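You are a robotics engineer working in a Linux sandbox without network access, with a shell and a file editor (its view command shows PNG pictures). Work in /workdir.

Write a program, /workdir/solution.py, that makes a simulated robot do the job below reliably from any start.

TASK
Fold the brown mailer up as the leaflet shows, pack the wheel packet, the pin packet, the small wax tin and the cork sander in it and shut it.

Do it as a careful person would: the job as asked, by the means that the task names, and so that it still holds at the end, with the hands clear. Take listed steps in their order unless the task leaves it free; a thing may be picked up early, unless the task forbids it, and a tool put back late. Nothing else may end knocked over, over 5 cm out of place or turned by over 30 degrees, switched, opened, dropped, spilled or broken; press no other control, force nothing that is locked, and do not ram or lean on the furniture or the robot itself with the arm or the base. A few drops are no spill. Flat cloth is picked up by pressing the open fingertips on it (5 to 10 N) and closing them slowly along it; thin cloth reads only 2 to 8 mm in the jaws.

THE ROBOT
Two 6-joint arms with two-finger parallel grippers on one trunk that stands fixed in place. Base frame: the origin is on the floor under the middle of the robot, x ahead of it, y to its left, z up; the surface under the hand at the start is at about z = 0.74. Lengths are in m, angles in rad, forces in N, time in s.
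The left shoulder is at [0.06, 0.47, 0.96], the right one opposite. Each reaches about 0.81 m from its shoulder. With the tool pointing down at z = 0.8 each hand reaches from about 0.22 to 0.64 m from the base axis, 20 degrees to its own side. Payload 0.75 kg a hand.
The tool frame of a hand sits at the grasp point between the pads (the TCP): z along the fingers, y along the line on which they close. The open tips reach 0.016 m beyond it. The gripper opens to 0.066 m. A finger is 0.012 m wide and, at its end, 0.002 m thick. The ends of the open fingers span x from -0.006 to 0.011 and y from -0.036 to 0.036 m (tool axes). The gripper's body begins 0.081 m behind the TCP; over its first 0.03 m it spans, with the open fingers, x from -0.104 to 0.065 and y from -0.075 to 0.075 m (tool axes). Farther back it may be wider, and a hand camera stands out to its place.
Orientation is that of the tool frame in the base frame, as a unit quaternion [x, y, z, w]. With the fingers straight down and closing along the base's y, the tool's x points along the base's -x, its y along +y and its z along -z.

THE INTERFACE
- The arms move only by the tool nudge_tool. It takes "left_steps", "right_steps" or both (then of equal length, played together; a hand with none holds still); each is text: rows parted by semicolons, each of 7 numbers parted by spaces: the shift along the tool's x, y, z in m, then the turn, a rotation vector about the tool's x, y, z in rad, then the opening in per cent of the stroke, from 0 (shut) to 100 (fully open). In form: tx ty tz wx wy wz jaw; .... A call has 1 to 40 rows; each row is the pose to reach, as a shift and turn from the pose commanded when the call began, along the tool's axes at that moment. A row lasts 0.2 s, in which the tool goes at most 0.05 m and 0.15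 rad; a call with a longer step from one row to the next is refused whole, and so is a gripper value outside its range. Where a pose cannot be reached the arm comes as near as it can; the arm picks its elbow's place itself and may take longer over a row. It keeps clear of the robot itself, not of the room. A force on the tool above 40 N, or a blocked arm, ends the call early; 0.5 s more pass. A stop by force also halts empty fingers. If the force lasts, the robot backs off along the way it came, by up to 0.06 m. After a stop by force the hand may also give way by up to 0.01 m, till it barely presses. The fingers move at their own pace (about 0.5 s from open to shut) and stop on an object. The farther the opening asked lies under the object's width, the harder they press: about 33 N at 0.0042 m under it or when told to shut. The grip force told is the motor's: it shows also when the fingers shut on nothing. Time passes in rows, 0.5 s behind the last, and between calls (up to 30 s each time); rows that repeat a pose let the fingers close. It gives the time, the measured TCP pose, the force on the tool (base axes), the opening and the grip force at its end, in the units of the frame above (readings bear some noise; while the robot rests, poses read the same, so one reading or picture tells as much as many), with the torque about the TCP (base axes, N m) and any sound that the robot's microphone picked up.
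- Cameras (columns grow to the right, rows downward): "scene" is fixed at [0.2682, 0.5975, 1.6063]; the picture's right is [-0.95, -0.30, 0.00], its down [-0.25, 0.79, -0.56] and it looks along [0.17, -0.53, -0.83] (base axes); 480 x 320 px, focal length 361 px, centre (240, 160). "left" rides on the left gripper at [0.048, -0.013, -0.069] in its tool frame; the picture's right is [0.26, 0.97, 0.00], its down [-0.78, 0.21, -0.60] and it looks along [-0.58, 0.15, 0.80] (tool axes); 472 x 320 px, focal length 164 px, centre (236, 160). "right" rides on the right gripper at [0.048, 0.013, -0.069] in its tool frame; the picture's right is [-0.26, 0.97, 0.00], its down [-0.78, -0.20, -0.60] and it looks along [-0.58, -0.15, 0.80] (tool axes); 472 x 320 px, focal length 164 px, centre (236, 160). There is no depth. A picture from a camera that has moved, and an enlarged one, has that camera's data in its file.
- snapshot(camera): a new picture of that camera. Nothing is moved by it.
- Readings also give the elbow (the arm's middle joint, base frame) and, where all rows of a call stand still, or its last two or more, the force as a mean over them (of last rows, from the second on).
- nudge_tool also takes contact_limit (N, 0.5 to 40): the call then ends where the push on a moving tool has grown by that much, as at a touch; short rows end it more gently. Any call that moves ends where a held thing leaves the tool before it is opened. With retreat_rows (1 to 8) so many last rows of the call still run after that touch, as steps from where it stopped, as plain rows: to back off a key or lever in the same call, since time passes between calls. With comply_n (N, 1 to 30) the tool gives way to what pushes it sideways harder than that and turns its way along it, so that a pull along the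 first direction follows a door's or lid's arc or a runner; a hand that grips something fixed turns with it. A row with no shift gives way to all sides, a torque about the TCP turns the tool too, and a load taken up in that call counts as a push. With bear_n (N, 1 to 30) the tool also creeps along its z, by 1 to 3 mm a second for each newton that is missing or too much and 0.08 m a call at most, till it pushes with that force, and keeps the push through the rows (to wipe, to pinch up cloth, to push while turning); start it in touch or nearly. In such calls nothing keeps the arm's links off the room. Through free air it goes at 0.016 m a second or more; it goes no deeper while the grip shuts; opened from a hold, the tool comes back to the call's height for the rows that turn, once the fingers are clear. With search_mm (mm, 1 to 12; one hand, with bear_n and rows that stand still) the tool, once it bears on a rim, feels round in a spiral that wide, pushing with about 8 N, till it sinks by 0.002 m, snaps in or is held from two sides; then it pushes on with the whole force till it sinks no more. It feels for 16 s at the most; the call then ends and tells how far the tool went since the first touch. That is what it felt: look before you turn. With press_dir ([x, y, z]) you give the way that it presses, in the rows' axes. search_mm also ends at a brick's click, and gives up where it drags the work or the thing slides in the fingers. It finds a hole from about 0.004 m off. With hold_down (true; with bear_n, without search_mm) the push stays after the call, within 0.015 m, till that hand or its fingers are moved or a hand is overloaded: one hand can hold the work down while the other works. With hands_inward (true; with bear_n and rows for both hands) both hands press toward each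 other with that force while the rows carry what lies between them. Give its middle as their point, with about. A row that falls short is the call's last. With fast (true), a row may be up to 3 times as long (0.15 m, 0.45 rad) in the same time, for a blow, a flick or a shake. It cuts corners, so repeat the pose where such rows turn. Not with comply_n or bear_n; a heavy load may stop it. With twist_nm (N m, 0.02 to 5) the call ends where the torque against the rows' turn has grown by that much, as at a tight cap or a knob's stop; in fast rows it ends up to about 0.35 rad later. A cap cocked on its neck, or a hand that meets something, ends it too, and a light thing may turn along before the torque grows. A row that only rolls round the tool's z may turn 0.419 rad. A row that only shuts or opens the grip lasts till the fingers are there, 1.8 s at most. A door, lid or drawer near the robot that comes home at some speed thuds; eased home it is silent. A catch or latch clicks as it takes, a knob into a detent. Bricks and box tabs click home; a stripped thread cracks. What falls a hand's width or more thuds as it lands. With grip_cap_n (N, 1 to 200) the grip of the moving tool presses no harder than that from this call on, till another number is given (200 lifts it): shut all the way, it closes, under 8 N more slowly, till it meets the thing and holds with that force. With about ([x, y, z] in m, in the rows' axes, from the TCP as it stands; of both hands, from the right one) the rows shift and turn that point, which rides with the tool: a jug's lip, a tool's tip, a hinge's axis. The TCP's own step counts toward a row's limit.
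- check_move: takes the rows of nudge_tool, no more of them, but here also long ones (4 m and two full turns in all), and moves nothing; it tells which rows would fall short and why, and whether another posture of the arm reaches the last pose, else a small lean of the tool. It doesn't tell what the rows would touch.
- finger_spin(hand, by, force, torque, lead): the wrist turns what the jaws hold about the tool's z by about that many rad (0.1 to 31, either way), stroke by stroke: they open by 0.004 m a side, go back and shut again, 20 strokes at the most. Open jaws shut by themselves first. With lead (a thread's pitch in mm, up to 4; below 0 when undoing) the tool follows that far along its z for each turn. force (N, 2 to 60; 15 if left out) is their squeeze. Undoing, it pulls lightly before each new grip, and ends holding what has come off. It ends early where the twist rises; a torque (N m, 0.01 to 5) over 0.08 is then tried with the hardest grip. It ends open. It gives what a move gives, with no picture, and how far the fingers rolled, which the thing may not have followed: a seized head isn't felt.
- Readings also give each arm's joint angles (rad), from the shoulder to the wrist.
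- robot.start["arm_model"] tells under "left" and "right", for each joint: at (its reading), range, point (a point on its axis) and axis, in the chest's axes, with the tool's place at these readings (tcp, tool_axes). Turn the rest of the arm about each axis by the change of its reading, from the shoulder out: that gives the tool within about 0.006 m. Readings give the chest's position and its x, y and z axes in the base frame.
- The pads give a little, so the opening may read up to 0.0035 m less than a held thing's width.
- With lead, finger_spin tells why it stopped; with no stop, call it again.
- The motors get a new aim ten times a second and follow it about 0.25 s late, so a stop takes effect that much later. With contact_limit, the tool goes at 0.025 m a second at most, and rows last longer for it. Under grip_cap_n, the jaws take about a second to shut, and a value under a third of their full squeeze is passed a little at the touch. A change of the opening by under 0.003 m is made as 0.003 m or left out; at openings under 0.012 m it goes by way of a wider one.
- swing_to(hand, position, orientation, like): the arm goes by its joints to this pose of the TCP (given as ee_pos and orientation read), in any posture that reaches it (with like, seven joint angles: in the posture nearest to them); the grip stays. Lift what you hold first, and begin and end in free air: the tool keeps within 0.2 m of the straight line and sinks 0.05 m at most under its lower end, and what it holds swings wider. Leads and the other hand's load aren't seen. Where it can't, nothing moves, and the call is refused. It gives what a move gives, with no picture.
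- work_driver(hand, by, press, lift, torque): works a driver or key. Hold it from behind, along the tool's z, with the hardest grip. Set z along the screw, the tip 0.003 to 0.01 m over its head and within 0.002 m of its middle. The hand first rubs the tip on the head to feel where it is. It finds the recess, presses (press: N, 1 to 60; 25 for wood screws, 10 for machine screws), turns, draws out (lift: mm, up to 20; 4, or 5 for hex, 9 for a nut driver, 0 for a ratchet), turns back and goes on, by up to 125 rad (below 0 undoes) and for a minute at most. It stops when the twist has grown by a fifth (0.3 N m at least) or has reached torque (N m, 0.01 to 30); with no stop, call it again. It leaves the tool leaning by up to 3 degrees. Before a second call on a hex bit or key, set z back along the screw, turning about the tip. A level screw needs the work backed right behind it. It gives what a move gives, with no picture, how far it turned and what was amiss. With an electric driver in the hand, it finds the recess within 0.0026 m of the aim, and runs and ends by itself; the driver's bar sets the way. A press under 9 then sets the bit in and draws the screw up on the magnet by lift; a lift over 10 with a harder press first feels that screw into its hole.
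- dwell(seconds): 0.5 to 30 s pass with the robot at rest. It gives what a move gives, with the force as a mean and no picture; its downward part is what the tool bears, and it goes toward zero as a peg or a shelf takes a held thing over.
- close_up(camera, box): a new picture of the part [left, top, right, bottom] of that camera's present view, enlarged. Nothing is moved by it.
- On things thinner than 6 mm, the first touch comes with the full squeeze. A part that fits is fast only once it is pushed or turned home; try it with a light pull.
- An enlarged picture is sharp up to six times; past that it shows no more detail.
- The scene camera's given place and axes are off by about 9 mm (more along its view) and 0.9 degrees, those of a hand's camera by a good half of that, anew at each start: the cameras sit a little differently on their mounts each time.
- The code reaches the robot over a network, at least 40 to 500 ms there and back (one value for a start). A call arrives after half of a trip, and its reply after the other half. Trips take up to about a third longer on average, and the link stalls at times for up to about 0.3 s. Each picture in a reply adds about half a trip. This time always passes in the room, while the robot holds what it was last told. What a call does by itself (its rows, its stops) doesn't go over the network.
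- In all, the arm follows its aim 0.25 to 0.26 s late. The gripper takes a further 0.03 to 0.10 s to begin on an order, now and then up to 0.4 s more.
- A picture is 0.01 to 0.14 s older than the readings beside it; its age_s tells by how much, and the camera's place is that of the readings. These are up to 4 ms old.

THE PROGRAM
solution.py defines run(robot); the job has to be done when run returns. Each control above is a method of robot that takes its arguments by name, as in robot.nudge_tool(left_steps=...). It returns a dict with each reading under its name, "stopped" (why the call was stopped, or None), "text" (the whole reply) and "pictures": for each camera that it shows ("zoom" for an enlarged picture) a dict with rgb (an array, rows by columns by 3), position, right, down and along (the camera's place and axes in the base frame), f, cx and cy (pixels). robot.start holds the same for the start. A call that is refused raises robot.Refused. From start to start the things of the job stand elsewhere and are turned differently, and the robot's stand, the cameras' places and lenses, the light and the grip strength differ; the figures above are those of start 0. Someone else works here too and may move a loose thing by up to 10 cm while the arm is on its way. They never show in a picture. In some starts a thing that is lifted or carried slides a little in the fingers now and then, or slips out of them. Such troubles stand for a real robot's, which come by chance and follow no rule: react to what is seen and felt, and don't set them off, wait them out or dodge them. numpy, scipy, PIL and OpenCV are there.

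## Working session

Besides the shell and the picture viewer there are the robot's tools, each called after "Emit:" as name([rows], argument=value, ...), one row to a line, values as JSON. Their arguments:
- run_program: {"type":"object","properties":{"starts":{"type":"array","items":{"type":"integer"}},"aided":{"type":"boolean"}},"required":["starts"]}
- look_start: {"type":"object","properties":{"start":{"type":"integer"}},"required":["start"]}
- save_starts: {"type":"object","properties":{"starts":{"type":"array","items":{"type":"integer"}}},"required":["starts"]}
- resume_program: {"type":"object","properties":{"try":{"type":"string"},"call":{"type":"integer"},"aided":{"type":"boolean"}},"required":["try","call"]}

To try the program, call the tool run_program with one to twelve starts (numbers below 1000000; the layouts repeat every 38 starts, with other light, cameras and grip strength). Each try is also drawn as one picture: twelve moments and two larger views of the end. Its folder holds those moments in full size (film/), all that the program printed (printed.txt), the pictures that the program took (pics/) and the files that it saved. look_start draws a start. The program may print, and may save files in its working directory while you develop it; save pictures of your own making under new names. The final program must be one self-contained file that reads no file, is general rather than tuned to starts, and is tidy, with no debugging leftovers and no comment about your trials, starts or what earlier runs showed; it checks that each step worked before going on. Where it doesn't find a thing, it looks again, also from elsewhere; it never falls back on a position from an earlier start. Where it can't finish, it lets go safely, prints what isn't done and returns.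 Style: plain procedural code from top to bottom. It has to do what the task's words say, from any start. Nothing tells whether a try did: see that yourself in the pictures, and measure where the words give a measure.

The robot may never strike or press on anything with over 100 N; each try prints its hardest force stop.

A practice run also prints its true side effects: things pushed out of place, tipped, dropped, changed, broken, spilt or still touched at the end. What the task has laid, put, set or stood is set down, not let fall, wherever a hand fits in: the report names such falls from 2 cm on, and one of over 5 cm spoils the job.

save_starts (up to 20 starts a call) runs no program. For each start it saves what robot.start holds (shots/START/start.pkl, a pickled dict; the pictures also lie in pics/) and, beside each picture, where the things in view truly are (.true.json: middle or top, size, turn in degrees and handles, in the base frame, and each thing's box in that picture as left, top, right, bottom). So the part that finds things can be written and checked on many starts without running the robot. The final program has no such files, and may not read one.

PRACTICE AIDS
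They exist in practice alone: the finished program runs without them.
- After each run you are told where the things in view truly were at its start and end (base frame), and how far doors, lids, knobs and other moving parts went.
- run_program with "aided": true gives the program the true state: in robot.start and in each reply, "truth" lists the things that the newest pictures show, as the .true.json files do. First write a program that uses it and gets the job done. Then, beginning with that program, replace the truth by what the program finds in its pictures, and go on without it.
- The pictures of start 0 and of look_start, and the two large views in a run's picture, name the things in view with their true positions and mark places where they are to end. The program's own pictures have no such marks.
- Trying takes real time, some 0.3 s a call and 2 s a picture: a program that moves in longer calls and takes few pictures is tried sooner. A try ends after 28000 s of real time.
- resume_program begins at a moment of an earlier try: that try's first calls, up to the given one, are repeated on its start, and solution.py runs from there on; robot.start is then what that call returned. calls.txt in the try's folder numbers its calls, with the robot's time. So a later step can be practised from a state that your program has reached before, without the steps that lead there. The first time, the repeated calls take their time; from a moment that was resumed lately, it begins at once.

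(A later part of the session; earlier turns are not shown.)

```bash
cd /workdir && cat src/roam.py src/main.py src/mk.py
```

```text
# ---------------------------------------------------------------- moving about and looking

def face_points():
    """Points spread over every panel, with the panel's number."""
    rows = []
    for k, outline in enumerate(OUTLINES):
        low, high = outline.min(0), outline.max(0)
        rows += [(k, u, v, CARD / 2) for u in np.arange(low[0] + 6, high[0], 10) for v in np.arange(low[1] + 6, high[1], 10)
                 if cv2.pointPolygonTest(np.float32(outline[:, :2]), (u, v), False) > 0]
    rows = np.array(rows)
    return np.r_[rows[:, 0].astype(int), RIM_PANEL], np.r_[rows[:, 1:], RIM]


FACE_PANEL, FACE = face_points()


def balls(h, q, jaw):
    """The middles and radii of balls that enclose the hand and the forearm."""
    parts = [(0, s * (jaw / 2 + y), -z, r) for s in (1, -1) for y, z, r in ((2, 4, 5), (5, 16, 10), (9, 33, 15), (13, 53, 20), (16, 75, 25))]
    parts += [(0, y, -102, 21) for y in (-60, -30, 0, 30, 60)]
    parts += [(50, -13 * SIDE[h], -99, 21), (-10, 0, -132, 32), (-52, 0, -134, 28), (-90, 0, -134, 30), (0, 0, -175, 40), (0, 0, -216, 42)]
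    parts = np.array(parts) / 1000
    P, R = tip_pose(h, q)
    X = P + parts[:, :3] @ R.T
    elbow = shoulder(h) + UPPER * (rotv(UP * -SIDE[h] * q[0]) @ rotv([0, q[1] + BEND, 0]))[:, 2]
    return np.r_[X, np.linspace(X[-1], elbow, 6)[1:]], np.r_[parts[:, 3], [0.045] * 5]


def surroundings(h, but=None):
    """What an arm has to keep clear of: the mailer and the goods as points, and the other arm as balls."""
    M, t = (np.array(part)[FACE_PANEL] for part in zip(*placed()))
    points = [np.einsum('nij,nj->ni', M, FACE) + t]
    for name, (place, yaw) in THINGS.items():
        if name != but:
            face = np.stack(np.meshgrid(*[np.linspace(-0.5, 0.5, 7)] * 2, [0]), -1).reshape(-1, 3) * GOODS[name] / 1000
            points.append(place + face @ yawed(yaw).T)
    other = 'right' if h == 'left' else 'left'
    return cKDTree(np.vstack(points)), balls(other, S[other]['q'], S[other]['jaw'])


def room(h, q, jaw, around):
    """The least distance of the arm from the mailer, the goods, the other arm, the table, the robot's stand and the leaflet."""
    tree, (others, radii) = around
    X, r = balls(h, q, jaw)
    height = X[:, 2] - TABLE
    gaps = [tree.query(X)[0], (np.linalg.norm(X[:, None] - others, axis=2) - radii).min(1) - 0.02, height,
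            np.maximum(X[:, 0] - 0.18, X[:, 2] - 0.835), 0.61 - X[:, 0] + 0.3 * height]
    return (np.min(gaps, axis=0) - r).min()


def upright(R):
    axis = np.cross(R[:, 2], -UP)
    return rotv(axis / (np.linalg.norm(axis) + 1e-9) * np.arccos(np.clip(-R[2, 2], -1, 1))) @ R


def travel(h, P, R, jaw):
    """Take the hand through free air to a pose, by the first of some ways that keeps clear of everything."""
    start, goal = S[h]['want'], reading_for(h, P, R)
    if goal is None:
        raise Trouble('the %s arm cannot reach %s' % (h, np.round(P, 3)))
    around, wide = surroundings(h), max(jaw, S[h]['jaw'])
    need = [min(0.025, room(h, q, wide, around) - 0.002) for q in (start, goal)]

    def stops(P, R):
        yield None
        for rise, axes in ((0.04, R), (0.09, upright(R)), (0.17, upright(R))):
            for aside in (0, D(0, -0.07, 0), unit((P - W(0, 30, 0)) * [1, 1, 0]) * 0.07):
                if easy(h, P + UP * rise + aside, axes):
                    yield reading_for(h, P + UP * rise + aside, axes)

    ways = [[start] + [q for q in (a, b) if q is not None] + [goal] for a in stops(*aim(h)) for b in stops(P, R)]
    ways.sort(key=lambda way: np.linalg.norm(np.diff(way, axis=0) * [3, 3, 3, 1, 1, 0.5], axis=1).sum() + 0.1 * len(way))
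    best, ends = (-9, None), [aim(h)[0], P]
    for way in ways:
        rows, spare = [q for a, b in zip(way, way[1:]) for q in sweep(h, a, b) + [b]], 9
        for q in rows:
            asked = min(0.025, *[n + 0.25 * np.linalg.norm(tip_pose(h, q)[0] - end) for n, end in zip(need, ends)])
            spare = min(spare, room(h, q, wide, around) - asked)
            if spare < best[0]:
                break
        if spare > best[0]:
            best = spare, rows
        if spare > 0:
            break
    if not play(h, [(q, jaw) for q in best[1][:-1]], learn=True):
        travel(h, P, R, jaw)


def park(h):
    """Lift the hand off, if it holds the mailer down, and take it out of the other's way."""
    if S[h]['pressing']:
        away(h, UP * 0.04)
    P = np.array([0.33, 0.58, 0.98]) if h == 'left' else np.array([0.35, -0.35, 0.95])
    if np.linalg.norm(aim(h)[0] - P) > 0.02:
        travel(h, P, frame(-UP, np.cross(UP, P - shoulder(h))), S[h]['jaw'])


def snapshot(h):
    call('dwell', seconds=0.5)
    return as_view(h, call('snapshot', camera=h)['pictures'][h])


def gaze(h, target, way, tilt, distance, spins=range(-150, 151, 30), jaw=0):
    """A view of the target, looking as nearly as the arm can along the level way; a list of one, or none."""
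    a, options = S[h], []
    for aside, steeper, farther in np.ndindex(5, 3, 2):
        d = leaning(yawed(20 * (aside - 2)) @ way, tilt - 10 * steeper)
        for spin in spins:
            R = frame(d, np.cross(UP, target - shoulder(h))) @ yawed(spin * SIDE[h]) @ frame(a['ray'], [0, 1, 0]).T
            P = target - d * (distance + 0.05 * farther) + R @ (TIP - a['lens'])
            if easy(h, P, R):
                q = reading_for(h, P, R)
                options.append((abs(aside - 2) + steeper + farther + 0.3 * np.abs(q - a['want']).max(), q))
    around = surroundings(h)
    for _, q in sorted(options, key=lambda option: option[0]):
        if room(h, q, jaw, around) > 0.03:
            travel(h, *tip_pose(h, q), jaw)
            return [snapshot(h)]
    return []


def fits(views):
    seen, wrong = agreement(views)
    return seen > 40 * len(views) and wrong < 0.3 * seen


ROUND = {  # azimuth from the arm's own direction, tilt, distance and spin of the views that calibrate each arm
    'left': [(-30, 40, 0.38, -150), (-30, 40, 0.38, 90), (0, 17, 0.42, 0), (-120, 40, 0.26, -150), (90, 40, 0.26, -30),
             (-60, 40, 0.32, -60), (0, 40, 0.26, 60), (120, 20, 0.26, 90), (-90, 40, 0.26, 60), (60, 40, 0.26, -120)],
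    'right': [(30, 40, 0.32, 30), (-30, 40, 0.26, -30), (0, 40, 0.38, -120), (-60, 40, 0.38, -150), (0, 40, 0.38, 150), (30, 20, 0.38, 150)]}


def survey(h, target, some):
    return [view for azimuth, tilt, distance, spin in some
            for view in gaze(h, target, yawed(azimuth * SIDE[h]) @ (target - shoulder(h)), tilt, distance, [spin], 66)]


def calibrate():
    """Find the flat blank, and from it the errors of the joints' readings and of the cameras' mounts."""
    place = [(BOX, 'x', 0.05), (BOX, 'y', 0.05), (BOX, 'yaw', 10)]
    errors = {h: [(S[h]['off'], k, s) for k, s in enumerate((0.02, 0.012, 0.012, 0.07, 0.03, 0.05))]
              + [(S[h]['mount'], k, 0.007) for k in range(6)] for h in SIDE}
    for x, y in ((0.37, 0.2), (0.37, 0.3), (0.35, 0.1), (0.37, 0.2)):
        park('right')
        views, guesses = survey('left', np.array([x, y, TABLE]), ROUND['left'][:3]), []
        for yaw in range(-180, 180, 30):
            BOX.update(x=x, y=y, yaw=yaw)
            S['left']['off'][:] = S['left']['mount'][:] = 0
            climb(views, [(BOX, 'x', 0.06), (BOX, 'y', 0.06), (BOX, 'yaw', 12)], 3)
            refine(views, place + errors['left'][:6], (20, 12, 8, 5, 3))
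            guesses.append((np.subtract(*agreement(views)), dict(BOX), S['left']['off'].copy()))
        score, box, S['left']['off'][:] = max(guesses, key=lambda guess: guess[0])
        BOX.update(box)
        if score < 100:
            continue
        target = np.clip(W(0, 30, 0), [0.33, 0.14, 0], [0.40, 0.26, 1])
        views += survey('left', target, ROUND['left'][3:])
        refine(views, place + errors['left'], (16, 12, 8, 5, 3, 2))
        park('left')
        more = survey('right', target - [0, 0.1, 0], ROUND['right'])
        park('right')
        refine(more, errors['right'], (24, 24, 16, 12, 8, 5, 3, 2))
        refine(views + more, place + errors['left'] + errors['right'], (3, 2, 2, 2))
        if len(more) > 3 and sum(not fits([view]) for view in views + more) < 3:
            return
    raise Trouble('the flat mailer was not found')


def fit_mailer(views, loose):
    """Fit the mailer's place and creases to the views; the loose creases may be far from what is expected."""
    expected = dict(BOX)
    place = [(BOX, 'x', 0.016), (BOX, 'y', 0.016), (BOX, 'yaw', 6)]
    for _ in range(2):
        for name in loose:
            angles = [a for a in expected[name] + np.arange(-120, 121, 6) if -70 < a < 130]
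            scores = []
            for BOX[name] in angles:
                scores.append(overlap(views) - 0.4 * len(views) * abs(BOX[name] - expected[name]))
            BOX[name] = angles[np.argmax(scores)]
        climb(views, place)
    refine(views, place + [(BOX, name, 10 if name in loose else 2) for name in CREASES])
    return fits(views)


def look(*loose, su=-1):
    """Find the mailer anew, mainly from its side su, with the angles of the loose creases."""
    expected, views = dict(BOX), []
    distance = 0.33 if BOX['back'] > 30 and BOX['lid'] < 60 else 0.27
    for way, farther in (((0, 1), 0), ((-su, 0), 0), ((su, 0), 0), ((-su, 1), 0.1), ((su, 1), 0.1), ((-su, -1), 0.1)):
        views = views[-2:] + gaze('left', W(su * 40, 0, 20), D(*way, 0), 35, distance + farther)
        for doubts in (loose, CREASES[:4] + list(loose)) if len(views) > 1 else ():
            if fit_mailer(views, doubts):
                return
            BOX.update(expected)
    raise Trouble('the mailer was not found again')


# ---------------------------------------------------------------- the job

def free_hands():
    """Let go of the card and draw both hands back."""
    for h in SIDE:
        try:
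            settle(h)
            if tip(h)[2] < TABLE + 0.24:
                grip(h, min(66, S[h]['gap'] * 1000 + 12))
                away(h, UP * 0.02 - aim(h)[1][:, 2] * 0.05)
            park(h)
        except Trouble as trouble:
            print('While drawing the %s hand back: %s' % (h, trouble))


def steps():
    first, second, packing, last = (0.41, 0.31, -122), (0.39, 0.24, 75), (0.39, 0.34, 75), (0.40, 0.23, -88)
    x = np.clip(BOX['x'] - 0.03, 0.31, 0.39)  # drawn no nearer to the leaflet than it lay
    return [('slide the blank into place', slide_blank, x),
            ('raise the back wall', raise_wall, 'back', (x, 0.32, -88), (0.40, 0.31, -100)),
            ('raise the front wall', raise_wall, 'front', (0.40, 0.31, -112), (0.40, 0.31, -112)),
            ('fold the left ears in', fold_ears, -1),
            ('raise the left outer wall', start_side, -1, first),
            ('roll the left inner wall over', finish_side, -1),
            ('turn the mailer round', move_mailer, -1, (0.43, 0.30, 145), second),
            ('fold the right ears in', fold_ears, 1),
            ('raise the right outer wall', start_side, 1, second),
            ('roll the right inner wall over', finish_side, 1),
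            ('make room beside the mailer', move_mailer, 1, packing),
            *[('pack the ' + name, pack, name) for name in SPOTS],
            ('bring the mailer back', move_mailer, 1, second),
            ('fold the right wing', fold_wing, 1),
            ('turn the mailer back', move_mailer, -1, (0.43, 0.28, -10), last),
            ('fold the left wing', fold_wing, -1),
            ('fold the flap', crease_flap),
            ('shut the lid', shut_lid)]


def attempt(step, *args):
    """Do a step; after trouble, draw back, look again and go on from what is found."""
    for again in range(3):
        try:
            if again:
                look(*CREASES)
            step(*args)
            return True
        except Trouble as trouble:
            print('Trouble:', trouble)
            free_hands()
    return False


def run(robot):
    begin(robot)
    try:
        calibrate()
    except Trouble as trouble:
        print('Nothing is done:', trouble)
        return
    job = steps()
    while job and attempt(*job[0][1:]):
        job.pop(0)
    free_hands()
    print('Not done: ' + '; '.join(step[0] for step in job) if job else 'The mailer is folded, packed and shut.')
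"""mk.py [final] | [upto=N] [run=R start=S call=N first=K]  -> solution.py"""
import sys,pickle,glob,py_compile
o=dict(a.split('=') if '=' in a else (a,1) for a in sys.argv[1:])
src=''.join(open('/workdir/src/%s.py'%f).read() for f in 'head kin arm model sight goods roam work pack lid main'.split())
if 'final' not in o:
    src+=open('/workdir/src/dbg.py').read()
    if 'upto' in o: src+='UPTO=%s\n'%o['upto']
    if 'run' in o:
        d=glob.glob('/workdir/runs/%03d_start%s'%(int(o['run']),o.get('start','*')))[0]; L=pickle.load(open(d+'/log.pkl','rb'))['states']
        n=int(o['call']); st=dict(L[n],n=n)
        src+='FIRST=%s\nRESUME=%r\n'%(o['first'],pickle.dumps(st,2))
    if 'extra' in o: src+=open(o['extra']).read()
open('/workdir/solution.py','w').write(src); py_compile.compile('/workdir/solution.py',doraise=True)
```

```bash
cd /workdir && cat src/work.py
```

```text
# ---------------------------------------------------------------- handling the card

def named(panel, su):
    """The panel on the side su: -1 is the mailer's left, 1 its right."""
    return panel + ('R' if su > 0 else 'L')


def on_panel(panel, at, angles, off=0):
    """The point off mm beyond a panel's outer face."""
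    M, t = fold(angles)[panel]
    return W(*(M @ [*at, -off] + t))


def panel_pose(hold, angles, jaw=0):
    """The fingers on both faces of a panel; hold is its name, a place and a heading on it, and the hand's way round."""
    panel, at, heading, sign = hold
    M = fold(angles)[panel][0]
    return on_panel(panel, at, angles, -CARD / 2), frame(D(*(M @ unit([*heading, 0]))), sign * D(*M[:, 2])), jaw


def toward(azimuth, tilt, su):
    """Tool axes, camera on top, for fingers tilted toward an azimuth (0 inward from the side su, 90 toward the lid)."""
    way = D(-su * np.cos(np.radians(azimuth)), np.sin(np.radians(azimuth)), 0)
    return frame(leaning(way, tilt), np.cross(way, UP))


def approach(pose, out, rise=0.04):
    """Bring the left hand to a pose, the last stretch straight from out."""
    P, R, jaw = pose
    travel('left', P + out + UP * rise, R, jaw)
    go('left', P + out, step=0.015, learn=True)
    go('left', P, step=0.008)


def pinch(thickness):
    if abs(grip('left', 0) - thickness) > 0.6 * thickness:
        raise Trouble('the fingers missed the card')


def lead(points, **options):
    """Lead the card that the left hand grips."""
    if not play('left', line('left', points, **options)):
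        raise Trouble('the card slipped from the fingers')


def let_go(jaw, back=0.05):
    grip('left', jaw)
    away('left', -aim('left')[1][:, 2] * back)


def carry(x, y, yaw, **options):
    """Move the left hand so that the mailer slides with it to this place and heading."""
    (P, R), start = aim('left'), W(0, 0, 0)
    shift, turn = [x, y, TABLE] - start, (yaw - BOX['yaw'] + 180) % 360 - 180
    points = [(start + shift * s + yawed(turn * s) @ (P - start), yawed(turn * s) @ R, S['left']['jaw']) for s in np.arange(1, 9) / 8]
    held = play('left', line('left', points, 0.01, 0.05), **options)
    turn = np.degrees(turn_of(aim('left')[1] @ R.T)[2])
    BOX['x'], BOX['y'], _ = aim('left')[0] + yawed(turn) @ (start - P)
    BOX['yaw'] += turn
    if not held:
        raise Trouble('the mailer slipped from the fingers')


def stands_at(x, y, yaw, near=0.015, degrees=6):
    return np.hypot(BOX['x'] - x, BOX['y'] - y) < near and abs((BOX['yaw'] - yaw + 180) % 360 - 180) < degrees


def hold_down(su, at=(84, -14), jaw=50):
    """Pin the side su with the right hand's open fingertips: on its finished wall, or where it lies flat."""
    if S['right']['pressing']:
        return
    if BOX[named('outer', su)] > 45:
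        P, R = W(su * at[0], at[1], 60), toward(0, 45, su)
    else:
        P, jaw = W(su * 188, 0, CARD), 66
        out = P - shoulder('right')
        R = frame(leaning(out, np.interp(np.hypot(*out[:2]), [0.55, 0.64, 0.72], [5, 28, 47])), np.cross(UP, out))
    travel('left', W(-su * 130, -60, 170), aim('left')[1], S['left']['jaw'])
    travel('right', P + UP * 0.06 + D(su * 0.03, 0, 0), R, jaw)
    land('right', P)
    bear('right', [(*aim('right'), jaw)] * 6, 16, hold_down=True)
    look(su=-su)


# ---------------------------------------------------------------- front and back walls

def slide_blank(x):
    """Draw the flat blank to where the left arm has room round it: first aside, then square."""
    for _ in range(6):
        if stands_at(x, 0.33, -85, 0.025, 10):
            return
        P = W(-186, 0, CARD)
        travel('left', P + UP * 0.05, handy('left', P, -UP, D(0, 1, 0)), 66)
        land('left', P)
        S['left']['pressing'] = True
        aside = BOX['y'] < 0.29
        carry(x, 0.33, BOX['yaw'] if aside else -85, bear_n=6)
        away('left', UP * 0.06)
        look()
    raise Trouble('the blank would not slide into place')


def pinch_roll(ear, sv):
    """Raise a flat ear a little: one fingertip presses behind its crease, the other takes its edge, and the hand rolls."""
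    roll, squeeze, give = (34, 5, 7) if BOX[ear] < 8 else (40, 3, 10)
    inward, pivot = D(1, 0, 0), W(-81.8, sv * 80, CARD)
    R = handy('left', pivot, -UP, inward)

    def pose(angle, jaw=66):
        M = rotv(D(0, np.radians(angle), 0))
        return pivot - M @ inward * STROKE / 2, M @ R, jaw

    def heights(angle, force):
        bear('left', [pose(angle)] * 3, force)
        return finger('left', -inward)[2], finger('left', inward)[2]

    P, tilted, _ = pose(-5)
    travel('left', P + UP * 0.06, tilted, 66)
    grip('left', 66, squeeze)
    land('left', P + UP * 0.003)
    pivot += aim('left')[0] - P
    table, angle = heights(-5, 12)[0], 0.5
    outer, inner = heights(angle, 12)
    step = inner - table
    if step > 0.0015:
        for _ in range(4):
            miss = outer - inner + step - 0.0007  # the outer fingertip is to skim the table
            if abs(miss) < 0.00025:
                break
            angle -= 0.8 * np.degrees(miss / STROKE)
            outer, inner = heights(angle, 14)
        gap = grip('left', 43.6, squeeze)
        if gap > 47:
            bear('left', [pose(angle + (roll - angle) * (k / 36) ** 1.6, gap - give) for k in range(1, 37)], 10)
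            BOX[ear] += 12
    away('left', UP * 0.05 + inward * 0.01)


def take_ear(hold, angles, jaw):
    P, R, _ = panel_pose(hold, angles)
    approach((P, R, jaw), -unit(R[:, 2] * [1, 1, 0]) * 0.035, 0.05)
    pinch(CARD)


def bend(hold, wall, path):
    """Lead the gripped ear through pairs of angles, its wall's and its own."""
    for a, b in zip(path, path[1:]):
        steps = stages([a, b], int(np.abs(np.subtract(a, b)).max() / 4) + 1)
        lead([panel_pose(hold, {wall: w, hold[0]: e}) for w, e in steps])
        BOX[wall], BOX[hold[0]] = b


def crease_ear(wall, ear, sv, station):
    """Take the raised ear by its faces, set the blank straight by it, and crease it well."""
    hold, level = (ear, (-118, sv * 82), (1, 0), -1), BOX[wall]
    take_ear(hold, {wall: level, ear: 42}, 40)
    carry(*station)
    bend(hold, wall, [(level, 42), (level, 118), (level, 62)])
    let_go(24)
    BOX[ear] = 57


def lift_wall(wall, ear, sv, station):
    """Lever the wall up by its ear, and far enough over that it stays upright."""
    hold, start = (ear, (-104, sv * 98), (0.84, -sv * 0.54), -sv), (BOX[wall], BOX[ear])
    take_ear(hold, BOX, 26)
    path = [pair for pair in ((30, 40), (50, 20), (90, 0)) if pair[0] > start[0] + 5]
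    bend(hold, wall, [start] + path[:-1])
    carry(*station)
    bend(hold, wall, [(BOX[wall], BOX[ear]), (90, 0), (125, -25), (145, -50)])
    for force in (16, 25):
        bear('left', [panel_pose(hold, {wall: 152, ear: -58})] * 8, force)
    settle('left')
    bend(hold, wall, [(145, -50), (125, -25), (97, 0)])
    let_go(24, 0.07)
    BOX[wall] = 83


def raise_wall(wall, flat_station, half_station):
    sv, ear = (1, 'earB') if wall == 'back' else (-1, 'earF')
    for _ in range(14):
        if BOX[wall] > 72:
            return
        if BOX[ear + 'L'] + 0.8 * BOX[wall] > 47:
            lift_wall(wall, ear + 'L', sv, half_station)
            look(wall, ear + 'L', ear + 'R')
            continue
        if BOX[ear + 'L'] > 21:
            crease_ear(wall, ear + 'L', sv, flat_station)
        else:
            pinch_roll(ear + 'L', sv)
        look(ear + 'L')
    raise Trouble('the %s wall would not stand' % wall)


# ---------------------------------------------------------------- ears and side walls

def back_ear_pose(su, angle):
    """The shut fingertips behind the back ear."""
    ear = named('earB', su)
    P = on_panel(ear, (su * 130, 72), {'back': BOX['back'], ear: angle}, 4.5)
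    return P, toward(np.interp(angle, [70, 160], [0, 65]), np.interp(angle, [30, 90], [44, 38]), su), 0


def front_ear_pose(su, angle):
    """One fingertip outside the front wall, the other outside its ear."""
    ear = named('earF', su)
    angles, off = {'front': BOX['front'], ear: angle}, 9 * np.cos(np.radians(angle / 2))
    a, b = on_panel('front', (su * 60, -95), angles, off), on_panel(ear, (su * 120, -95), angles, off)
    return (a + b) / 2, frame(leaning(D(0, 1, 0), np.interp(angle, [0, 120], [10, 0])), b - a), np.linalg.norm(a - b) * 1000


def fold_ears(su):
    back, front = named('earB', su), named('earF', su)
    for _ in range(4):
        if min(BOX[back], BOX[front]) > 65:
            return
        hold_down(-su)
        if BOX[back] <= 65:
            start = min(BOX[back], 0) - 15
            approach(back_ear_pose(su, start), D(su * 0.05, 0, 0.04))
            follow('left', [back_ear_pose(su, e) for e in [*np.arange(start, 166, 5), *range(150, 69, -10)]])
            away('left', -aim('left')[1][:, 2] * 0.07)
            BOX[back] = 85
        if BOX[front] <= 65:
            start = min(BOX[front], 0) - 5
            approach(front_ear_pose(su, start), D(0, -0.012, 0), 0.06)
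            follow('left', [front_ear_pose(su, e) for e in [*np.arange(start, 164, 4), *range(150, 69, -10)]])
            away('left', UP * 0.07)
            BOX[front] = 86
        look(back, front, su=su)
    raise Trouble('the ears would not stay in')


def tipped_pose(su, wall, angle, drop=0):
    """The grip on the front wall while the mailer is tipped over its crease on the side su."""
    P, R, _ = panel_pose(('front', (-su * 30, -100), (su * 0.64, 0.77), 1), {'front': wall})
    M, pivot = rotv(D(0, su * np.radians(angle), 0)), W(su * 93.3, 0, CARD / 2)
    return pivot + M @ (P - pivot) - UP * drop, M @ R, 0


def start_side(su, station):
    """Tip the mailer onto its side, so that the table creases the outer wall and a finger gets under it."""
    outer = named('outer', su)
    for _ in range(4):
        if BOX[outer] > 20 and stands_at(*station):
            return
        park('right')
        look(su=su)
        wall = BOX['front']
        P, R, _ = tipped_pose(su, wall, 0)
        approach((P, R, 40), -R[:, 2] * 0.04)
        pinch(CARD)
        if BOX[outer] <= 20:
            lead([tipped_pose(su, wall, e, 0.002 * min(1, e / 20)) for e in range(4, 81, 4)])
            BOX[outer] = 35
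            lead([tipped_pose(su, wall, e) for e in range(76, -1, -4)])
        lead([tipped_pose(su, 91, 0)])
        carry(*station)
        let_go(26)
        look(outer, su=su)
    raise Trouble('the outer wall would not rise')


WRAP = [  # outer wall, top strip, inner wall; the hand's tilt and its lean toward the front; its place on the inner wall
    (22, 0, 0, 48, 15, 25, 42), (50, 2, 2, 48, 18, 28, 42), (75, 4, 4, 48, 22, 32, 42), (90, 14, 12, 46, 26, 36, 42),
    (90, 45, 12, 40, 32, 40, 42), (90, 65, 12, 32, 38, 42, 42), (90, 90, 15, 18, 40, 42, 40), (90, 90, 45, 2, 40, 42, 38)]


def astride(su, inner_tip, tilt, lean, gap, jaw):
    """The hand over the side wall with its inner fingertip at a place of the mailer's frame."""
    tilt, lean = np.radians([tilt, lean])
    y, z = np.array([-su * np.cos(tilt), 0, np.sin(tilt)]), np.array([-su * np.sin(tilt), np.tan(lean), -np.cos(tilt)])
    return W(*(inner_tip - y * gap / 2)), frame(D(*z), D(*y) * -su), jaw


def wrap_pose(su, outer, top, inner, tilt, lean, v, r):
    """One fingertip on the inner wall, the other finger behind the outer wall."""
    M, t = fold({named('outer', su): outer, named('top', su): top, named('inner', su): inner})[named('inner', su)]
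    b = M @ [su * (158 + r), v, 0] + t
    gap = np.clip((96 - su * b[0]) / np.cos(np.radians(tilt)) + np.interp(inner, [12, 55], [10, 0]), 12, 66)
    return astride(su, b, tilt, lean, gap, gap)


def squeeze_pose(su, tilt, lean, z, spare):
    """The fingers on both faces of the double wall, spare mm wider than it."""
    shut = 9 + max(0, (60 - z) * np.tan(np.radians(-tilt - 7.5)))
    return astride(su, np.array([su * 85.5, 42, z]), tilt, lean, shut - spare, shut + spare)


def roll_side(su):
    """Raise the outer wall, roll the inner wall over the ears and squeeze the two together."""
    approach(wrap_pose(su, *WRAP[0]), D(su * 0.05, 0, 0.015), 0.08)
    follow('left', [wrap_pose(su, *row) for row in stages(WRAP, 5)])
    BOX.update({named('outer', su): 90, named('top', su): 80, named('inner', su): 100})
    follow('left', [squeeze_pose(su, -17, 40, 25, 15)], 0.004, 0.04)  # so tilted, the inner finger lifts the tabs over the base
    grip('left', S['left']['jaw'], 18)
    follow('left', [squeeze_pose(su, -17, 40, 25 + (15 - spare) / 4, spare) for spare in range(14, -5, -1)])
    grip('left', 0, 18)
    follow('left', [(*squeeze_pose(su, tilt, 50 + 0.6 * tilt, 28, 0)[:2], 0) for tilt in range(-16, 1)])
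    for force in (10, 16, 22, 22):
        bear('left', [(*aim('left'), 0)] * 5, force)
    grip('left', 24)
    away('left', UP * 0.07 - aim('left')[1][:, 2] * 0.03)


def press_tabs(su):
    P = W(su * 88, -30, 62)
    travel('left', P + UP * 0.05, handy('left', P, leaning(D(0, 1, 0), 5), D(0, 1, 0)), 0)
    land('left', P)
    for force in (12, 22):
        bear('left', [(*aim('left'), 0)] * 8, force)
    away('left', UP * 0.06)
    BOX.update({named('top', su): 90, named('inner', su): 90, 'back': 88, 'front': 89})


def finish_side(su):
    """Roll the side wall over and press it until both tabs have clicked into the base."""
    side = [named(panel, su) for panel in ('outer', 'top', 'inner')]
    clicks = S.setdefault(named('clicks', su), S['clicks'])
    for _ in range(7):
        rolled = BOX[side[0]] > 82 and BOX[side[1]] + BOX[side[2]] > 160
        if rolled and S['clicks'] >= clicks + 2:
            return
        hold_down(-su)
        if rolled:
            press_tabs(su)
        else:
            roll_side(su)
        look(*side, 'back', su=su)
    raise Trouble('the tabs would not click home')


def move_mailer(su, *stations):
    """Slide the mailer through the stations by its finished wall on the side su."""
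    for _ in range(4):
        if stands_at(*stations[-1]):
            return
        park('right')
        look(su=su)
        approach((W(su * 90, -18, 34), frame(leaning(D(0, 1, 0), 6), D(1, 0, 0)), 36), UP * 0.04)
        pinch(9)
        for station in stations:
            if station is stations[-1] or not stands_at(*stations[-1], 1, 100):
                carry(*station)
        grip('left', 36)
        away('left', UP * 0.07)
        look(su=su)
    raise Trouble('the mailer would not slide into place')
```

```bash
cd /workdir && cat src/pack.py src/lid.py src/dbg.py src/mock.py
```

```text
# ---------------------------------------------------------------- packing

SPOTS = {  # where each thing goes in the mailer, and the tilt that keeps the hand off the lid
    'small wax tin': (34, 24, 28), 'pin packet': (-26, 27, 28), 'wheel packet': (-29.5, -18, 4), 'cork sander': (31.5, -17, 4)}


def bare_share(views, middle, radii):
    """How much of some rings round middle shows the bare table."""
    X = middle + np.array([(r * np.cos(a), r * np.sin(a), 0) for r in radii for a in np.arange(0, 6.28, 0.2)])
    cameras = [camera(view) for view in views]
    return np.any([sample(view['card'], pixels(view, (X - at) @ axes)) < -0.5 for view, (at, axes) in zip(views, cameras)], axis=0).mean()


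def in_mailer(place):
    u, v, _ = (place - W(0, 4, 0)) @ box_frame()[1] * 1000
    return abs(u) < 71 and abs(v) < 43


def spot_thing(h, name, middle, radius, distance):
    """Look for a thing round middle from three sides; notes its place if it is there."""
    park('right' if h == 'left' else 'left')
    views = [view for turn in (0, 80, -80) for view in gaze(h, middle, yawed(turn) @ (middle - shoulder(h)), 20, distance)]
    if not views:
        return False
    top = TABLE + GOODS[name][2] / 1000
    _, place, yaw = max((match_thing(views, name, np.array([*middle[:2], top + z]), radius, range(0, 180, 10), 2) for z in (0, BOARD)),
                        key=lambda match: match[0])
    place[2] = top + (CARD / 1000 if in_mailer(place) else 0 if bare_share(views, place, [0.04]) > 0.55 else BOARD)
    score, place, yaw = match_thing(views, name, place, 10, yaw + np.arange(-9, 10, 1.5), 1)
    rival = {'cork sander': 'small wax tin', 'small wax tin': 'cork sander'}.get(name)
    if score < 0.35 or rival and match_thing(views, rival, place, 14, range(0, 180, 10), 1)[0] > score:
        return False
    THINGS[name] = place, yaw
    return True


def find_thing(name):
    """Look where the thing was last, or else all over the table."""
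    for wide in (None, (0.4, -0.13), (0.38, 0.15), (0.4, -0.3), (0.38, 0.33), (0.4, -0.05)):
        if wide and not spot_thing('left' if wide[1] > 0.05 else 'right', name, np.array([*wide, TABLE]), 200, 0.32):
            continue
        if name in THINGS:
            place = THINGS.pop(name)[0]
            if spot_thing('left' if place[1] > 0.05 else 'right', name, place, 120, 0.23):
                return
    raise Trouble('the %s was not found' % name)


def grip_point(name):
    return THINGS[name][0] - UP * (GOODS[name][2] - 9) / 1000


def route(h, name, R0, ahead, P1, R1, width):
    """The poses that carry a thing from where it lies by way of ahead to P1, or None if the arm can't do that."""
    P0, turn = grip_point(name), turn_of(R1 @ R0.T)
    start = np.array([*P0[:2], max(ahead[2], P0[2] + 0.02)])
    points = [(P0, R0)] + [(start + (ahead - start) * s, rotv(turn * s) @ R0) for s in np.linspace(0, 1, 25)] + [(P1, R1)]
    if not all(easy(h, *point) for point in points) or room(h, reading_for(h, P0, R0), min(66, width + 14), surroundings(h, name)) < 0.001:
        return None
    return [(*point, 0) for point in points]


def route_in(name):
    """How the left hand can put the thing into the mailer: gripped end to end, which will be along the mailer."""
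    (u, v, tilt), (length, width, _) = SPOTS[name], GOODS[name]
    R1 = frame(leaning(D(0, 1, 0), tilt), D(1, 0, 0))
    turn = (THINGS[name][1] - BOX['yaw'] + 90) % 180 - 90
    for turn in (0, 40, -40, 80, -80) if length == width else (turn, turn - 180 * np.sign(turn)):
        points = route('left', name, yawed(turn) @ R1, W(u, min(v - 25 * (tilt > 10), 0), 82), W(u, v, CARD + 8.5), R1, length)
        if points:
            return points, length
    return None


def route_over(name):
    """How the right hand can bring the thing to a bare place that the left hand reaches."""
    views = gaze('right', np.array([0.37, 0.1, TABLE]), np.array([0.5, 1, 0]), 30, 0.28)
    spots = [np.array([x, y, TABLE]) for y in (0.12, 0.14, 0.1, 0.16) for x in (0.35, 0.33, 0.37, 0.31, 0.39, 0.41)]
    spots = [spot for spot in spots if views and bare_share(views, spot, [0.015, 0.03, 0.045]) > 0.97]
    (length, width, _), yaw = GOODS[name], THINGS[name][1]
    for tilt in (10, 20, 0, 30):
        for closing in (90, -90, 0, 180):
            for spot in spots:
                for lean, heading in [(lean, BOX['yaw'] + k) for lean in (90, -90) for k in (0, 180, 30, 210, -30, 150)]:
                    R0 = frame(leaning(yawed(yaw + closing + lean)[:, 0], tilt), yawed(yaw + closing)[:, 0])
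                    R1, across_it = yawed(heading - yaw) @ R0, width if closing % 180 else length
                    points = easy('right', spot, R1) and route('right', name, R0, spot + UP * 0.053, spot + UP * 0.0085, R1, across_it)
                    if points:
                        return points, across_it
    raise Trouble('the %s is out of reach' % name)


def move_thing(h, name, points, width):
    """Pick the thing up, carry it through the points and set it down. Gives False if it wasn't there or slipped."""
    (place, yaw), (P, R, _) = THINGS[name], points[0]
    park('right' if h == 'left' else 'left')
    travel(h, P - R[:, 2] * 0.05, R, min(66, width + 20))
    score, seen, _ = match_thing([snapshot(h)], name, place, 30, yaw + np.arange(-6, 7, 3), 1)
    if score < 0.2 or np.linalg.norm(seen - place) > 0.007:
        return False
    go(h, P - R[:, 2] * 0.02, step=0.015, learn=True)
    go(h, P, jaw=min(66, width + 14), step=0.008)
    held = abs(grip(h, 0, 18) - width + 1.5) < 4
    if held:
        held = play(h, line(h, points[1:-1], 0.02)) and play(h, line(h, points[-1:], 0.008)) and abs(S[h]['gap'] * 1000 - width + 1.5) < 4
    P1, R1 = aim(h)
    THINGS[name] = np.array([*P1[:2], points[-1][0][2] + 0.009]), yaw + np.degrees(turn_of(R1 @ R.T)[2])
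    grip(h, min(66, width + 6), 18)
    away(h, -R1[:, 2] * 0.08)
    return held


def pack(name):
    for _ in range(9):
        find_thing(name)
        if in_mailer(THINGS[name][0]):
            return
        if not route_in(name):
            move_thing('right', name, *route_over(name))
            continue
        move_thing('left', name, *route_in(name))
        look()
    raise Trouble('the %s would not go in' % name)


# ---------------------------------------------------------------- wings, flap and lid

def across(a, b, z):
    """The hand pointing along z, one fingertip at b and the other over or under a."""
    d = a - b
    d = d - UP * (d @ z) / z[2]
    return b + d / 2, frame(z, -d), np.linalg.norm(d) * 1000


def lid_angles(**angles):
    return {'back': BOX['back'], 'lid': BOX['lid'], **angles}


def twist_pose(su, angle, loose=0):
    """One finger in front of the lid, the other behind the wing."""
    wing = named('wing', su)
    angles = lid_angles(**{wing: angle})
    a = on_panel('lid', (su * np.interp(angle, [0, 40], [64, 55]), 185), angles, -10 - loose)
    b = on_panel(wing, (su * 116, 186), angles, np.interp(angle, [0, 90], [13, 3]) + loose)
    return across(a, b, leaning(D(-su * 0.5, 1, 0), 24))


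def wing_pose(su, angle):
    """One finger behind the lid, the other outside the wing."""
    wing = named('wing', su)
    angles, off = lid_angles(**{wing: angle}), 8 * np.cos(np.radians(angle / 2))
    a, b = on_panel('lid', (su * 56, 190), angles, off), on_panel(wing, (su * 112, 190), angles, off)
    return across(a, b, unit(D(-su * np.interp(angle, [40, 110], [0.25, 0.45]), -np.interp(angle, [40, 150], [0.24, 0]), -1)))


def fold_wing(su):
    """Twist the wing half way in, then squeeze it flat onto the lid, so that it springs back square."""
    wing = named('wing', su)
    for _ in range(5):
        if BOX[wing] > 82:
            return
        hold_down(-su)
        if BOX[wing] < 35:
            approach(twist_pose(su, 0, 10), D(su * 0.05, 0, 0), 0.02)
            follow('left', [twist_pose(su, e) for e in range(0, 116, 5)] + [twist_pose(su, e, 3) for e in range(100, 39, -10)])
            away('left', UP * 0.045 + D(0, -0.015, 0))
            away('left', D(su * 0.08, 0, 0))
            BOX[wing] = 55
        else:
            approach(wing_pose(su, 35), D(su * 0.02, 0.025, 0), 0.02)
            follow('left', [wing_pose(su, e) for e in [*range(40, 173, 3), *range(160, 59, -10)]])
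            away('left', D(su * 0.05, 0.03, 0.03))
            BOX[wing] = 92
        look(wing, su=su)
    raise Trouble('a wing would not stay in')


def crease_pose(lid, flap, jaw=0):
    """The fingers along the flap, their tips near its crease."""
    return panel_pose(('flap', (0, 238), (0, -1), -1), lid_angles(lid=lid, flap=flap), jaw)


def crease_flap():
    for _ in range(4):
        if BOX['flap'] > 42:
            return
        hold_down(1, (87, -26), 38)
        start = BOX['lid'], BOX['flap']
        approach(crease_pose(*start, 40), D(-0.1, 0, 0), 0.02)
        pinch(CARD)
        lead([crease_pose(*row) for row in stages([start, (-6, max(20, start[1])), (-14, 60), (-16, 112)], 10)])
        grip('left', 20)
        follow('left', [crease_pose(*row, 24) for row in stages([(-16, 112), (-3, 55)], 10)])
        away('left', -aim('left')[1][:, 2] * 0.06)
        BOX['flap'] = 54
        look('lid', 'flap')
    raise Trouble('the flap would not stay bent')


def flap_pose(lid, flap, tilt, wide=0):
    """One fingertip on the flap, the other on the lid or behind it."""
    angles = lid_angles(lid=lid, flap=flap)
    b = on_panel('flap', (0, 254.3), angles, 0.5)
    R = frame(leaning(D(0, 1, 0), tilt), D(0, 1, 0))
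    normal = D(*fold(angles)['lid'][0][:, 2])
    gap = min(56, 1000 * (on_panel('lid', (0, 200), angles, 0.5) - b) @ normal / (R[:, 1] @ normal) + np.interp(flap, [40, 95], [20, 0]))
    return b + R[:, 1] * (gap - wide) / 2000, R, gap + wide


TUCK = [(-3, 35, -18), (4, 60, -20), (14, 85, -24), (20, 105, -18), (24, 135, -3), (28, 135, 1),  # lid, flap, the hand's tilt
        (52, 135, 25), (62, 132, 32), (71, 122, 36)]


def tuck_flap():
    """Squeeze the flap toward the lid and bring the lid down, so that the flap enters behind the front wall."""
    hold_down(1, (87, -26), 38)
    P, R, jaw = flap_pose(*TUCK[0])
    approach((P, R, jaw), -R[:, 2] * 0.03, 0.03)
    follow('left', [flap_pose(*row) for row in stages(TUCK[:6], 6)])
    BOX.update(lid=28, flap=120)
    park('right')
    follow('left', [flap_pose(*row) for row in stages(TUCK[5:], 6)] + [flap_pose(*TUCK[-1], wide) for wide in (8, 16, 24, 30)])
    away('left', UP * 0.07)
    BOX.update(lid=71, flap=100)


def press_lid():
    P = W(0, -38, 62)
    R = handy('left', P, leaning(D(0, 1, 0), 5), D(1, 0, 0))
    travel('left', P + UP * 0.08, R, 40)
    follow('left', [(P + UP * z, R, 40) for z in np.arange(0.05, 0.001, -0.003)])
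    bear('left', [(*aim('left'), 40)] * 8, 10)
    away('left', UP * 0.08)
    BOX.update(lid=90, flap=90)


def shut_lid():
    for _ in range(6):
        if BOX['lid'] > 86 and BOX['flap'] > 80:
            return
        if BOX['lid'] > 58 and BOX['flap'] > 80:
            press_lid()
        else:
            tuck_flap()
        look('lid', 'flap')
    raise Trouble('the lid would not stay shut')




# ---- development only ----
import pickle, sys, copy
np.set_printoptions(precision=1, suppress=True, linewidth=200)
LOG=[]; TR={}; SEEN=[]; LAST={}; N=[0]; VIEWS=[]
OUT=open('out.txt','w')
_print=print
def print(*a):
    OUT.write(' '.join(str(x) for x in a)+'\n'); OUT.flush()
    if str(a[0]).startswith(('Trouble','Not','The mailer')): _print(*a)
SHORT={'front wall':'front','back wall':'back','lid':'lid','tuck flap':'flap'}
for _s,_t in(('left','L'),('right','R')):
    SHORT.update({_s+' outer wall':'outer'+_t,_s+' wall top':'top'+_t,_s+' inner wall':'inner'+_t,_s+' front ear':'earF'+_t,_s+' back ear':'earB'+_t,_s+' lid wing':'wing'+_t})
def _truth(r):
    if 'truth' in r:
        SEEN.clear()
        for t in r['truth']:
            n=t['name'].replace('brown mailer ',''); n=SHORT.get(n,n); TR[n]=t; SEEN.append(n)
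def chain():
    f=sys._getframe(2); o=[]
    while f and f.f_code.co_name not in('attempt','run'):
        if f.f_code.co_name[0]!='_' and f.f_code.co_name not in('call','play','<listcomp>'): o.append(f.f_code.co_name)
        f=f.f_back
    return o[::-1]
def boxerr():
    m=TR.get('brown mailer')
    if not m or 'brown mailer' not in SEEN: return ''
    d=(np.array(m['centre'])-W(0,0,1.5))@box_frame()[1]*1000
    return '| box %.0f %.0f %.0f y%.0f t%d'%(*d,(m['yaw']-BOX['yaw']+180)%360-180,m['tilt'])
def changed():
    o=[]
    for n in SEEN:
        if 'now' in TR[n]:
            if abs(TR[n]['now']-LAST.get(n,0))>1.5: o.append('%s=%.0f'%(n,TR[n]['now'])); LAST[n]=TR[n]['now']
        elif n in GOODS:
            c=np.array(TR[n]['centre'])
            if n in LAST and abs(c-LAST[n]).max()>.003: o.append('%s=%s y%.0f t%d'%(n,np.round((c-W(0,0,0))@box_frame()[1]*1000),TR[n]['yaw'],TR[n]['tilt'])); LAST[n]=c
            LAST.setdefault(n,c)
    return ' '.join(o)
_call0=call
def call(name,**args):
    r=_call0(name,**args); _truth(r); N[0]+=1; c=chain()
    if name=='nudge_tool' or name=='swing_to':
        h=args.get('hand') or ('left' if 'left_steps' in args else 'right'); ch=changed()
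        extra=' '.join([l for l in r['text'].split('\n') if l.startswith('heard')]+([r['stopped'][:110]] if r['stopped'] else [])+([r['text'][r['text'].index('out of reach'):][50:150]] if 'out of reach' in r['text'] else []))
        if ch or extra or not ('travel' in c or 'land' in c or 'settle' in c):
            print('  #%d'%N[0],'>'.join(c[1:] or c),h[0],(tip(h)-W(0,0,0))@box_frame()[1]*1000,'F%d,%d,%d'%tuple(S[h]['f']@box_frame()[1]),'g%.1f'%(S[h]['gap']*1000),boxerr(),ch,extra)
    return r
_as_view0=as_view
def as_view(h,picture):
    v=_as_view0(h,picture); v['n']=N[0]
    VIEWS.append(dict(n=N[0],h=h,q=v['q'],gap=S[h]['gap'],chain=chain(),picture={k:x for k,x in picture.items() if k!='rgb'},png=cv2.imencode('.png',picture['rgb'])[1],truth={k:TR[k] for k in SEEN},box=dict(BOX),things=dict(THINGS)))
    return v
STATES={}
def _keep(tag):
    STATES[N[0]]=dict(tag=tag,BOX=dict(BOX),THINGS=dict(THINGS),S={k:(copy.deepcopy(v) if k in SIDE else v) for k,v in S.items() if k!='robot'})
_fit0=fit_mailer
def fit_mailer(views,loose):
    e=dict(BOX); ok=_fit0(views,loose); LOG.append(dict(views=[v['n'] for v in views],loose=loose,expected=e,got=dict(BOX),ok=ok))
    bad=' '.join('%s=%.0f(%.0f)'%(n,BOX[n],TR[n]['now']) if n in SEEN else '%s=%.0f'%(n,BOX[n]) for n in CREASES if (n in loose and len(loose)<8) or (n in SEEN and abs(BOX[n]-TR[n]['now'])>5))
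    print('#%d LOOK'%N[0],'ok' if ok else 'BAD',agreement(views),'%.3f %.3f %.1f'%(BOX['x'],BOX['y'],BOX['yaw']),boxerr(),bad); _keep('look')
    return ok
_match0=match_thing
def match_thing(views,name,middle,radius,yaws,grain):
    r=_match0(views,name,middle,radius,yaws,grain); t=TR.get(name)
    print('#%d MATCH'%N[0],name,len(views),radius,'%.2f'%r[0],r[1]*1000,'%.0f'%r[2],*(['err',(r[1]-t['centre'])*1000-[0,0,9],'%.0f'%((r[2]-t['yaw']+90)%180-90)] if t else []))
    return r
_attempt0=attempt
def attempt(step,*args):
    print('#%d STEP'%N[0],step.__name__,*args); _keep('step'); return _attempt0(step,*args)
_cal0=calibrate
def calibrate():
    _cal0(); print('#%d CAL'%N[0],'%.3f %.3f %.1f'%(BOX['x'],BOX['y'],BOX['yaw']),boxerr(),*[np.degrees(S[h]['off']) for h in SIDE])
def save(): pickle.dump(dict(fits=LOG,views=VIEWS,states=STATES,cal={h:{k:S[h][k] for k in('off','mount','casts')} for h in SIDE}),open('log.pkl','wb'))
_run0=run; _steps0=steps
RESUME=None; FIRST=0; UPTO=99
def steps(): return _steps0()[FIRST:UPTO]
def run(robot):
    global calibrate,begin
    if RESUME:
        def begin(robot):
            S.update(robot=robot); st=pickle.loads(RESUME); N[0]=st['n']
            for k,v in st['S'].items(): S[k]=v
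            BOX.update(st['BOX']); THINGS.update(st['THINGS'])
        def calibrate(): pass
    try: _run0(robot)
    finally: save()
"""ideal robot, no vision: python3 src/mock.py STARTS"""
import sys,os,pickle,json,time,numpy as np
from scipy.spatial.transform import Rotation as Rot
sys.path.insert(0,'/workdir/dev')
from clear import hand
from functools import lru_cache
from matplotlib_free import inside_dist
@lru_cache(None)
def cloud(gap):
    H=hand(gap); H={k:(v[v[:,2]<-28] if k[0]=='f' else v) for k,v in H.items()}
    H={k:v[np.unique(np.round(v/7).astype(int),axis=0,return_index=True)[1]] for k,v in H.items()}
    return np.concatenate(list(H.values())),np.concatenate([[k]*len(v) for k,v in H.items()])
def where():
    f=sys._getframe(); o=[]
    while f:
        if f.f_code.co_filename.endswith('solution.py') and f.f_code.co_name not in('run','play','call','attempt','follow','<listcomp>'): o.append(f.f_code.co_name)
        f=f.f_back
    return o[::-1]
def local(fn,key):
    f=sys._getframe()
    while f:
        if f.f_code.co_name==fn: return f.f_locals[key]
        f=f.f_back
def hits(G,P,R,gap,lim=5):
    c,B=G['box_frame'](); X,nm=cloud(int(gap/4)*4); X=X@(B.T@R).T+B.T@(P-c)*1000; out={}
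    if X[:,2].min()>290: return {}
    for n,(Rn,t) in G['fold'](G['BOX']).items():
        L=(X-t)@Rn; i=np.where(np.abs(L[:,2]-1.5)<1.5+lim)[0]
        if not len(i): continue
        d=np.hypot(inside_dist(n,G['PANELS'][n][3],L[i,:2]),np.maximum(np.abs(L[i,2]-1.5)-2.5,0))
        if d.min()<lim: out[nm[i[d.argmin()]]+'/'+n]=round(float(d.min()))
    return out
class Refused(Exception): pass
class Robot:
    Refused=Refused
    def __init__(s,st):
        s.start=pickle.load(open(f'/workdir/shots/{st}/start.pkl','rb')); s.th={}
        for c in ['scene','left','right']:
            for t in json.load(open(f'/workdir/shots/{st}/pics/000_{c}.true.json'))['things']: s.th[t['name']]=t
        s.a={h:[np.array(s.start[h+'_ee_pos']),Rot.from_quat(s.start[h+'_orientation']).as_matrix(),100] for h in('left','right')}
        s.t=0; s.n=0; s.said=set(); s.pics=0
    def rep(s,**k):
        s.n+=1; G=s.G; r={'stopped':None,'text':'heard: click, click' if 'press_tabs' in where() else '','t':s.t,'pictures':{}}
        for h,(p,R,j) in s.a.items():
            q=G['joints'](h,p,R); q=np.zeros(6) if q is None else q; P=local('land','P')
            gap=max(j*.00066,(local('pinch','thickness') or local('move_thing','width') or 2)/1000)
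            if 'pinch_roll' in where() and 'grip' in where(): gap=.06
            r.update({h+'_ee_pos':list(p),h+'_orientation':list(Rot.from_matrix(R).as_quat()),h+"_ft_force":[0,0,20*(P is not None and G['S'][h]['want'] is not None and local('land','z') is not None and local('land','z')<.001) if 'land' in where() and 'z' in landlocals() else 0],h+'_finger_gap':gap,h+'_joint angles':list(np.insert(q,2,0))})
        r.update(k); return r
    def nudge_tool(s,left_steps=None,right_steps=None,**o):
        G=s.G; w=where()
        for h,st in(('left',left_steps),('right',right_steps)):
            if not st: continue
            rows=np.array([[float(x) for x in r.split()] for r in st.split(';')]); assert len(rows)<=40
            p0,R0,_=s.a[h]; p,R=p0,R0; q0=G['joints'](h,p,R); bad=set(); near={}; other='left' if h=='right' else 'right'; O,ro=G['balls'](other,G['S'][other]['q'],G['S'][other]['jaw'])
            for r in rows:
                p1=p0+R0@r[:3]; R1=R0@Rot.from_rotvec(r[3:6]).as_matrix()
                assert np.linalg.norm(p1-p)<.0501 and Rot.from_matrix(R.T@R1).magnitude()<.1501 and 0<=r[6]<=100
                p,R=p1,R1; q=G['joints'](h,p,R)
                if q is None: bad.add('reach'); continue
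                if q[4]<.22: bad.add('singular')
                if q[4]>2.15 or abs(q[3])>3 or abs(q[5])>3 or q[1]>1.2 or q[2]>3.05 or q[1]<-1.8: bad.add('limit')
                if q0 is not None and abs(q-q0).max()>.4: bad.add('jump')
                q0=q; TP,TR=G['pose_of'](h,q+G['S'][h]['off'])
                for c in [(-.11,.02,-.125),(-.11,-.02,-.125),(-.1,.02,-.097),(-.1,-.02,-.097),(.065,0,-.08),(.02,.075,-.074),(.02,-.075,-.074),(-.018,.075,-.074),(-.018,-.075,-.074),(0,.04,-.2),(0,-.04,-.2),(.04,0,-.2),(-.04,0,-.2)]:
                    x=TP+TR@c
                    if x[2]<.744: bad.add('table')
                    if x[2]<.845 and x[0]<.185: bad.add('platform')
                    if x[0]-.3*(x[2]-.74)>.6: bad.add('leaflet')
                X,rr=G['balls'](h,q,r[6]*.66)
                if (np.linalg.norm(X[:,None]-O,axis=2)-ro-rr[:,None]).min()<.015: bad.add('otherarm')
                if os.environ.get('HIT') and not {'carry','grip','lead'}&set(w):
                    for k,v in hits(G,TP+TR@[.0025,0,.016],TR,r[6]*.66).items(): near[k]=min(v,near.get(k,9))
            if near: bad.add(' '.join('%s=%d'%k for k in near.items()))
            key=('>'.join(w),tuple(sorted(bad)))
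            if bad and key not in s.said: s.said.add(key); print('  ',s.n+1,h,key[0],*bad,np.round(p,2),q if q is None else np.round(q,1))
            s.a[h]=[p,R,rows[-1,6]]; s.t+=.2*len(rows)+.8
        return s.rep()
    def swing_to(s,hand,position,orientation,**o):
        s.a[hand][:2]=np.array(position),Rot.from_quat(orientation).as_matrix(); return s.rep()
    def dwell(s,seconds): s.t+=seconds; return s.rep()
    def snapshot(s,camera): s.pics+=1; return s.rep(pictures={camera:s.start['pictures'][camera]})
def landlocals():
    f=sys._getframe()
    while f.f_code.co_name!='land': f=f.f_back
    return f.f_locals
if __name__=='__main__':
    os.makedirs('/tmp/mock',exist_ok=True); os.chdir('/tmp/mock')
    for st in sys.argv[1:]:
        r=Robot(int(st)); G=r.G={}; exec(compile(open('/workdir/solution.py').read(),'/workdir/solution.py','exec'),G); t0=time.time()
        if 'brown mailer' not in r.th or any(n not in r.th for n in G['GOODS']): print('no truth',st); continue
        def cal():
            m=r.th['brown mailer']; G['BOX'].update(x=m['centre'][0],y=m['centre'][1],yaw=m['yaw']); G['park']('right')
            T=np.clip(G['W'](0,30,0),[.33,.14,0],[.4,.26,1]); n=len(G['survey']('left',T,G['ROUND']['left'])); G['park']('left'); k=len(G['survey']('right',T-[0,.1,0],G['ROUND']['right'])); G['park']('right')
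            if n<10 or k<6: print('   cal views',n,k)
        where_is={n:(np.array(r.th[n]['centre'])+[0,0,.009],r.th[n]['yaw']) for n in G['GOODS']}
        def match(views,name,middle,radius,yaws,grain):
            p,y=where_is[name]; return (.7 if abs(p-middle)[:2].max()*1000<=radius else 0),np.array([*p[:2],middle[2]]),y
        mv=G['move_thing']
        def move(h,name,*a):
            k=mv(h,name,*a); where_is[name]=G['THINGS'][name]; return k
        move.__code__=move.__code__.replace(co_name='move')
        fg=G['finger']
        G.update(calibrate=cal,as_view=lambda h,p:{},fit_mailer=lambda v,l:True,match_thing=match,move_thing=move,bare_share=lambda v,m,r_:float(m[1]>.08),
                 finger=lambda h,w:np.array([0,0,.743 if w@G['D'](1,0,0)>0 else .74 if local('heights','angle')<0 else .7407]),_print=lambda *a:print('  ',*a))
        if 'LOG' not in G: G['print']=lambda *a:print('  ',*a)
        G['run'](r); print('ok',st,r.n,'calls',r.pics,'pics',round(r.t),'s',round(time.time()-t0),'cpu')
```

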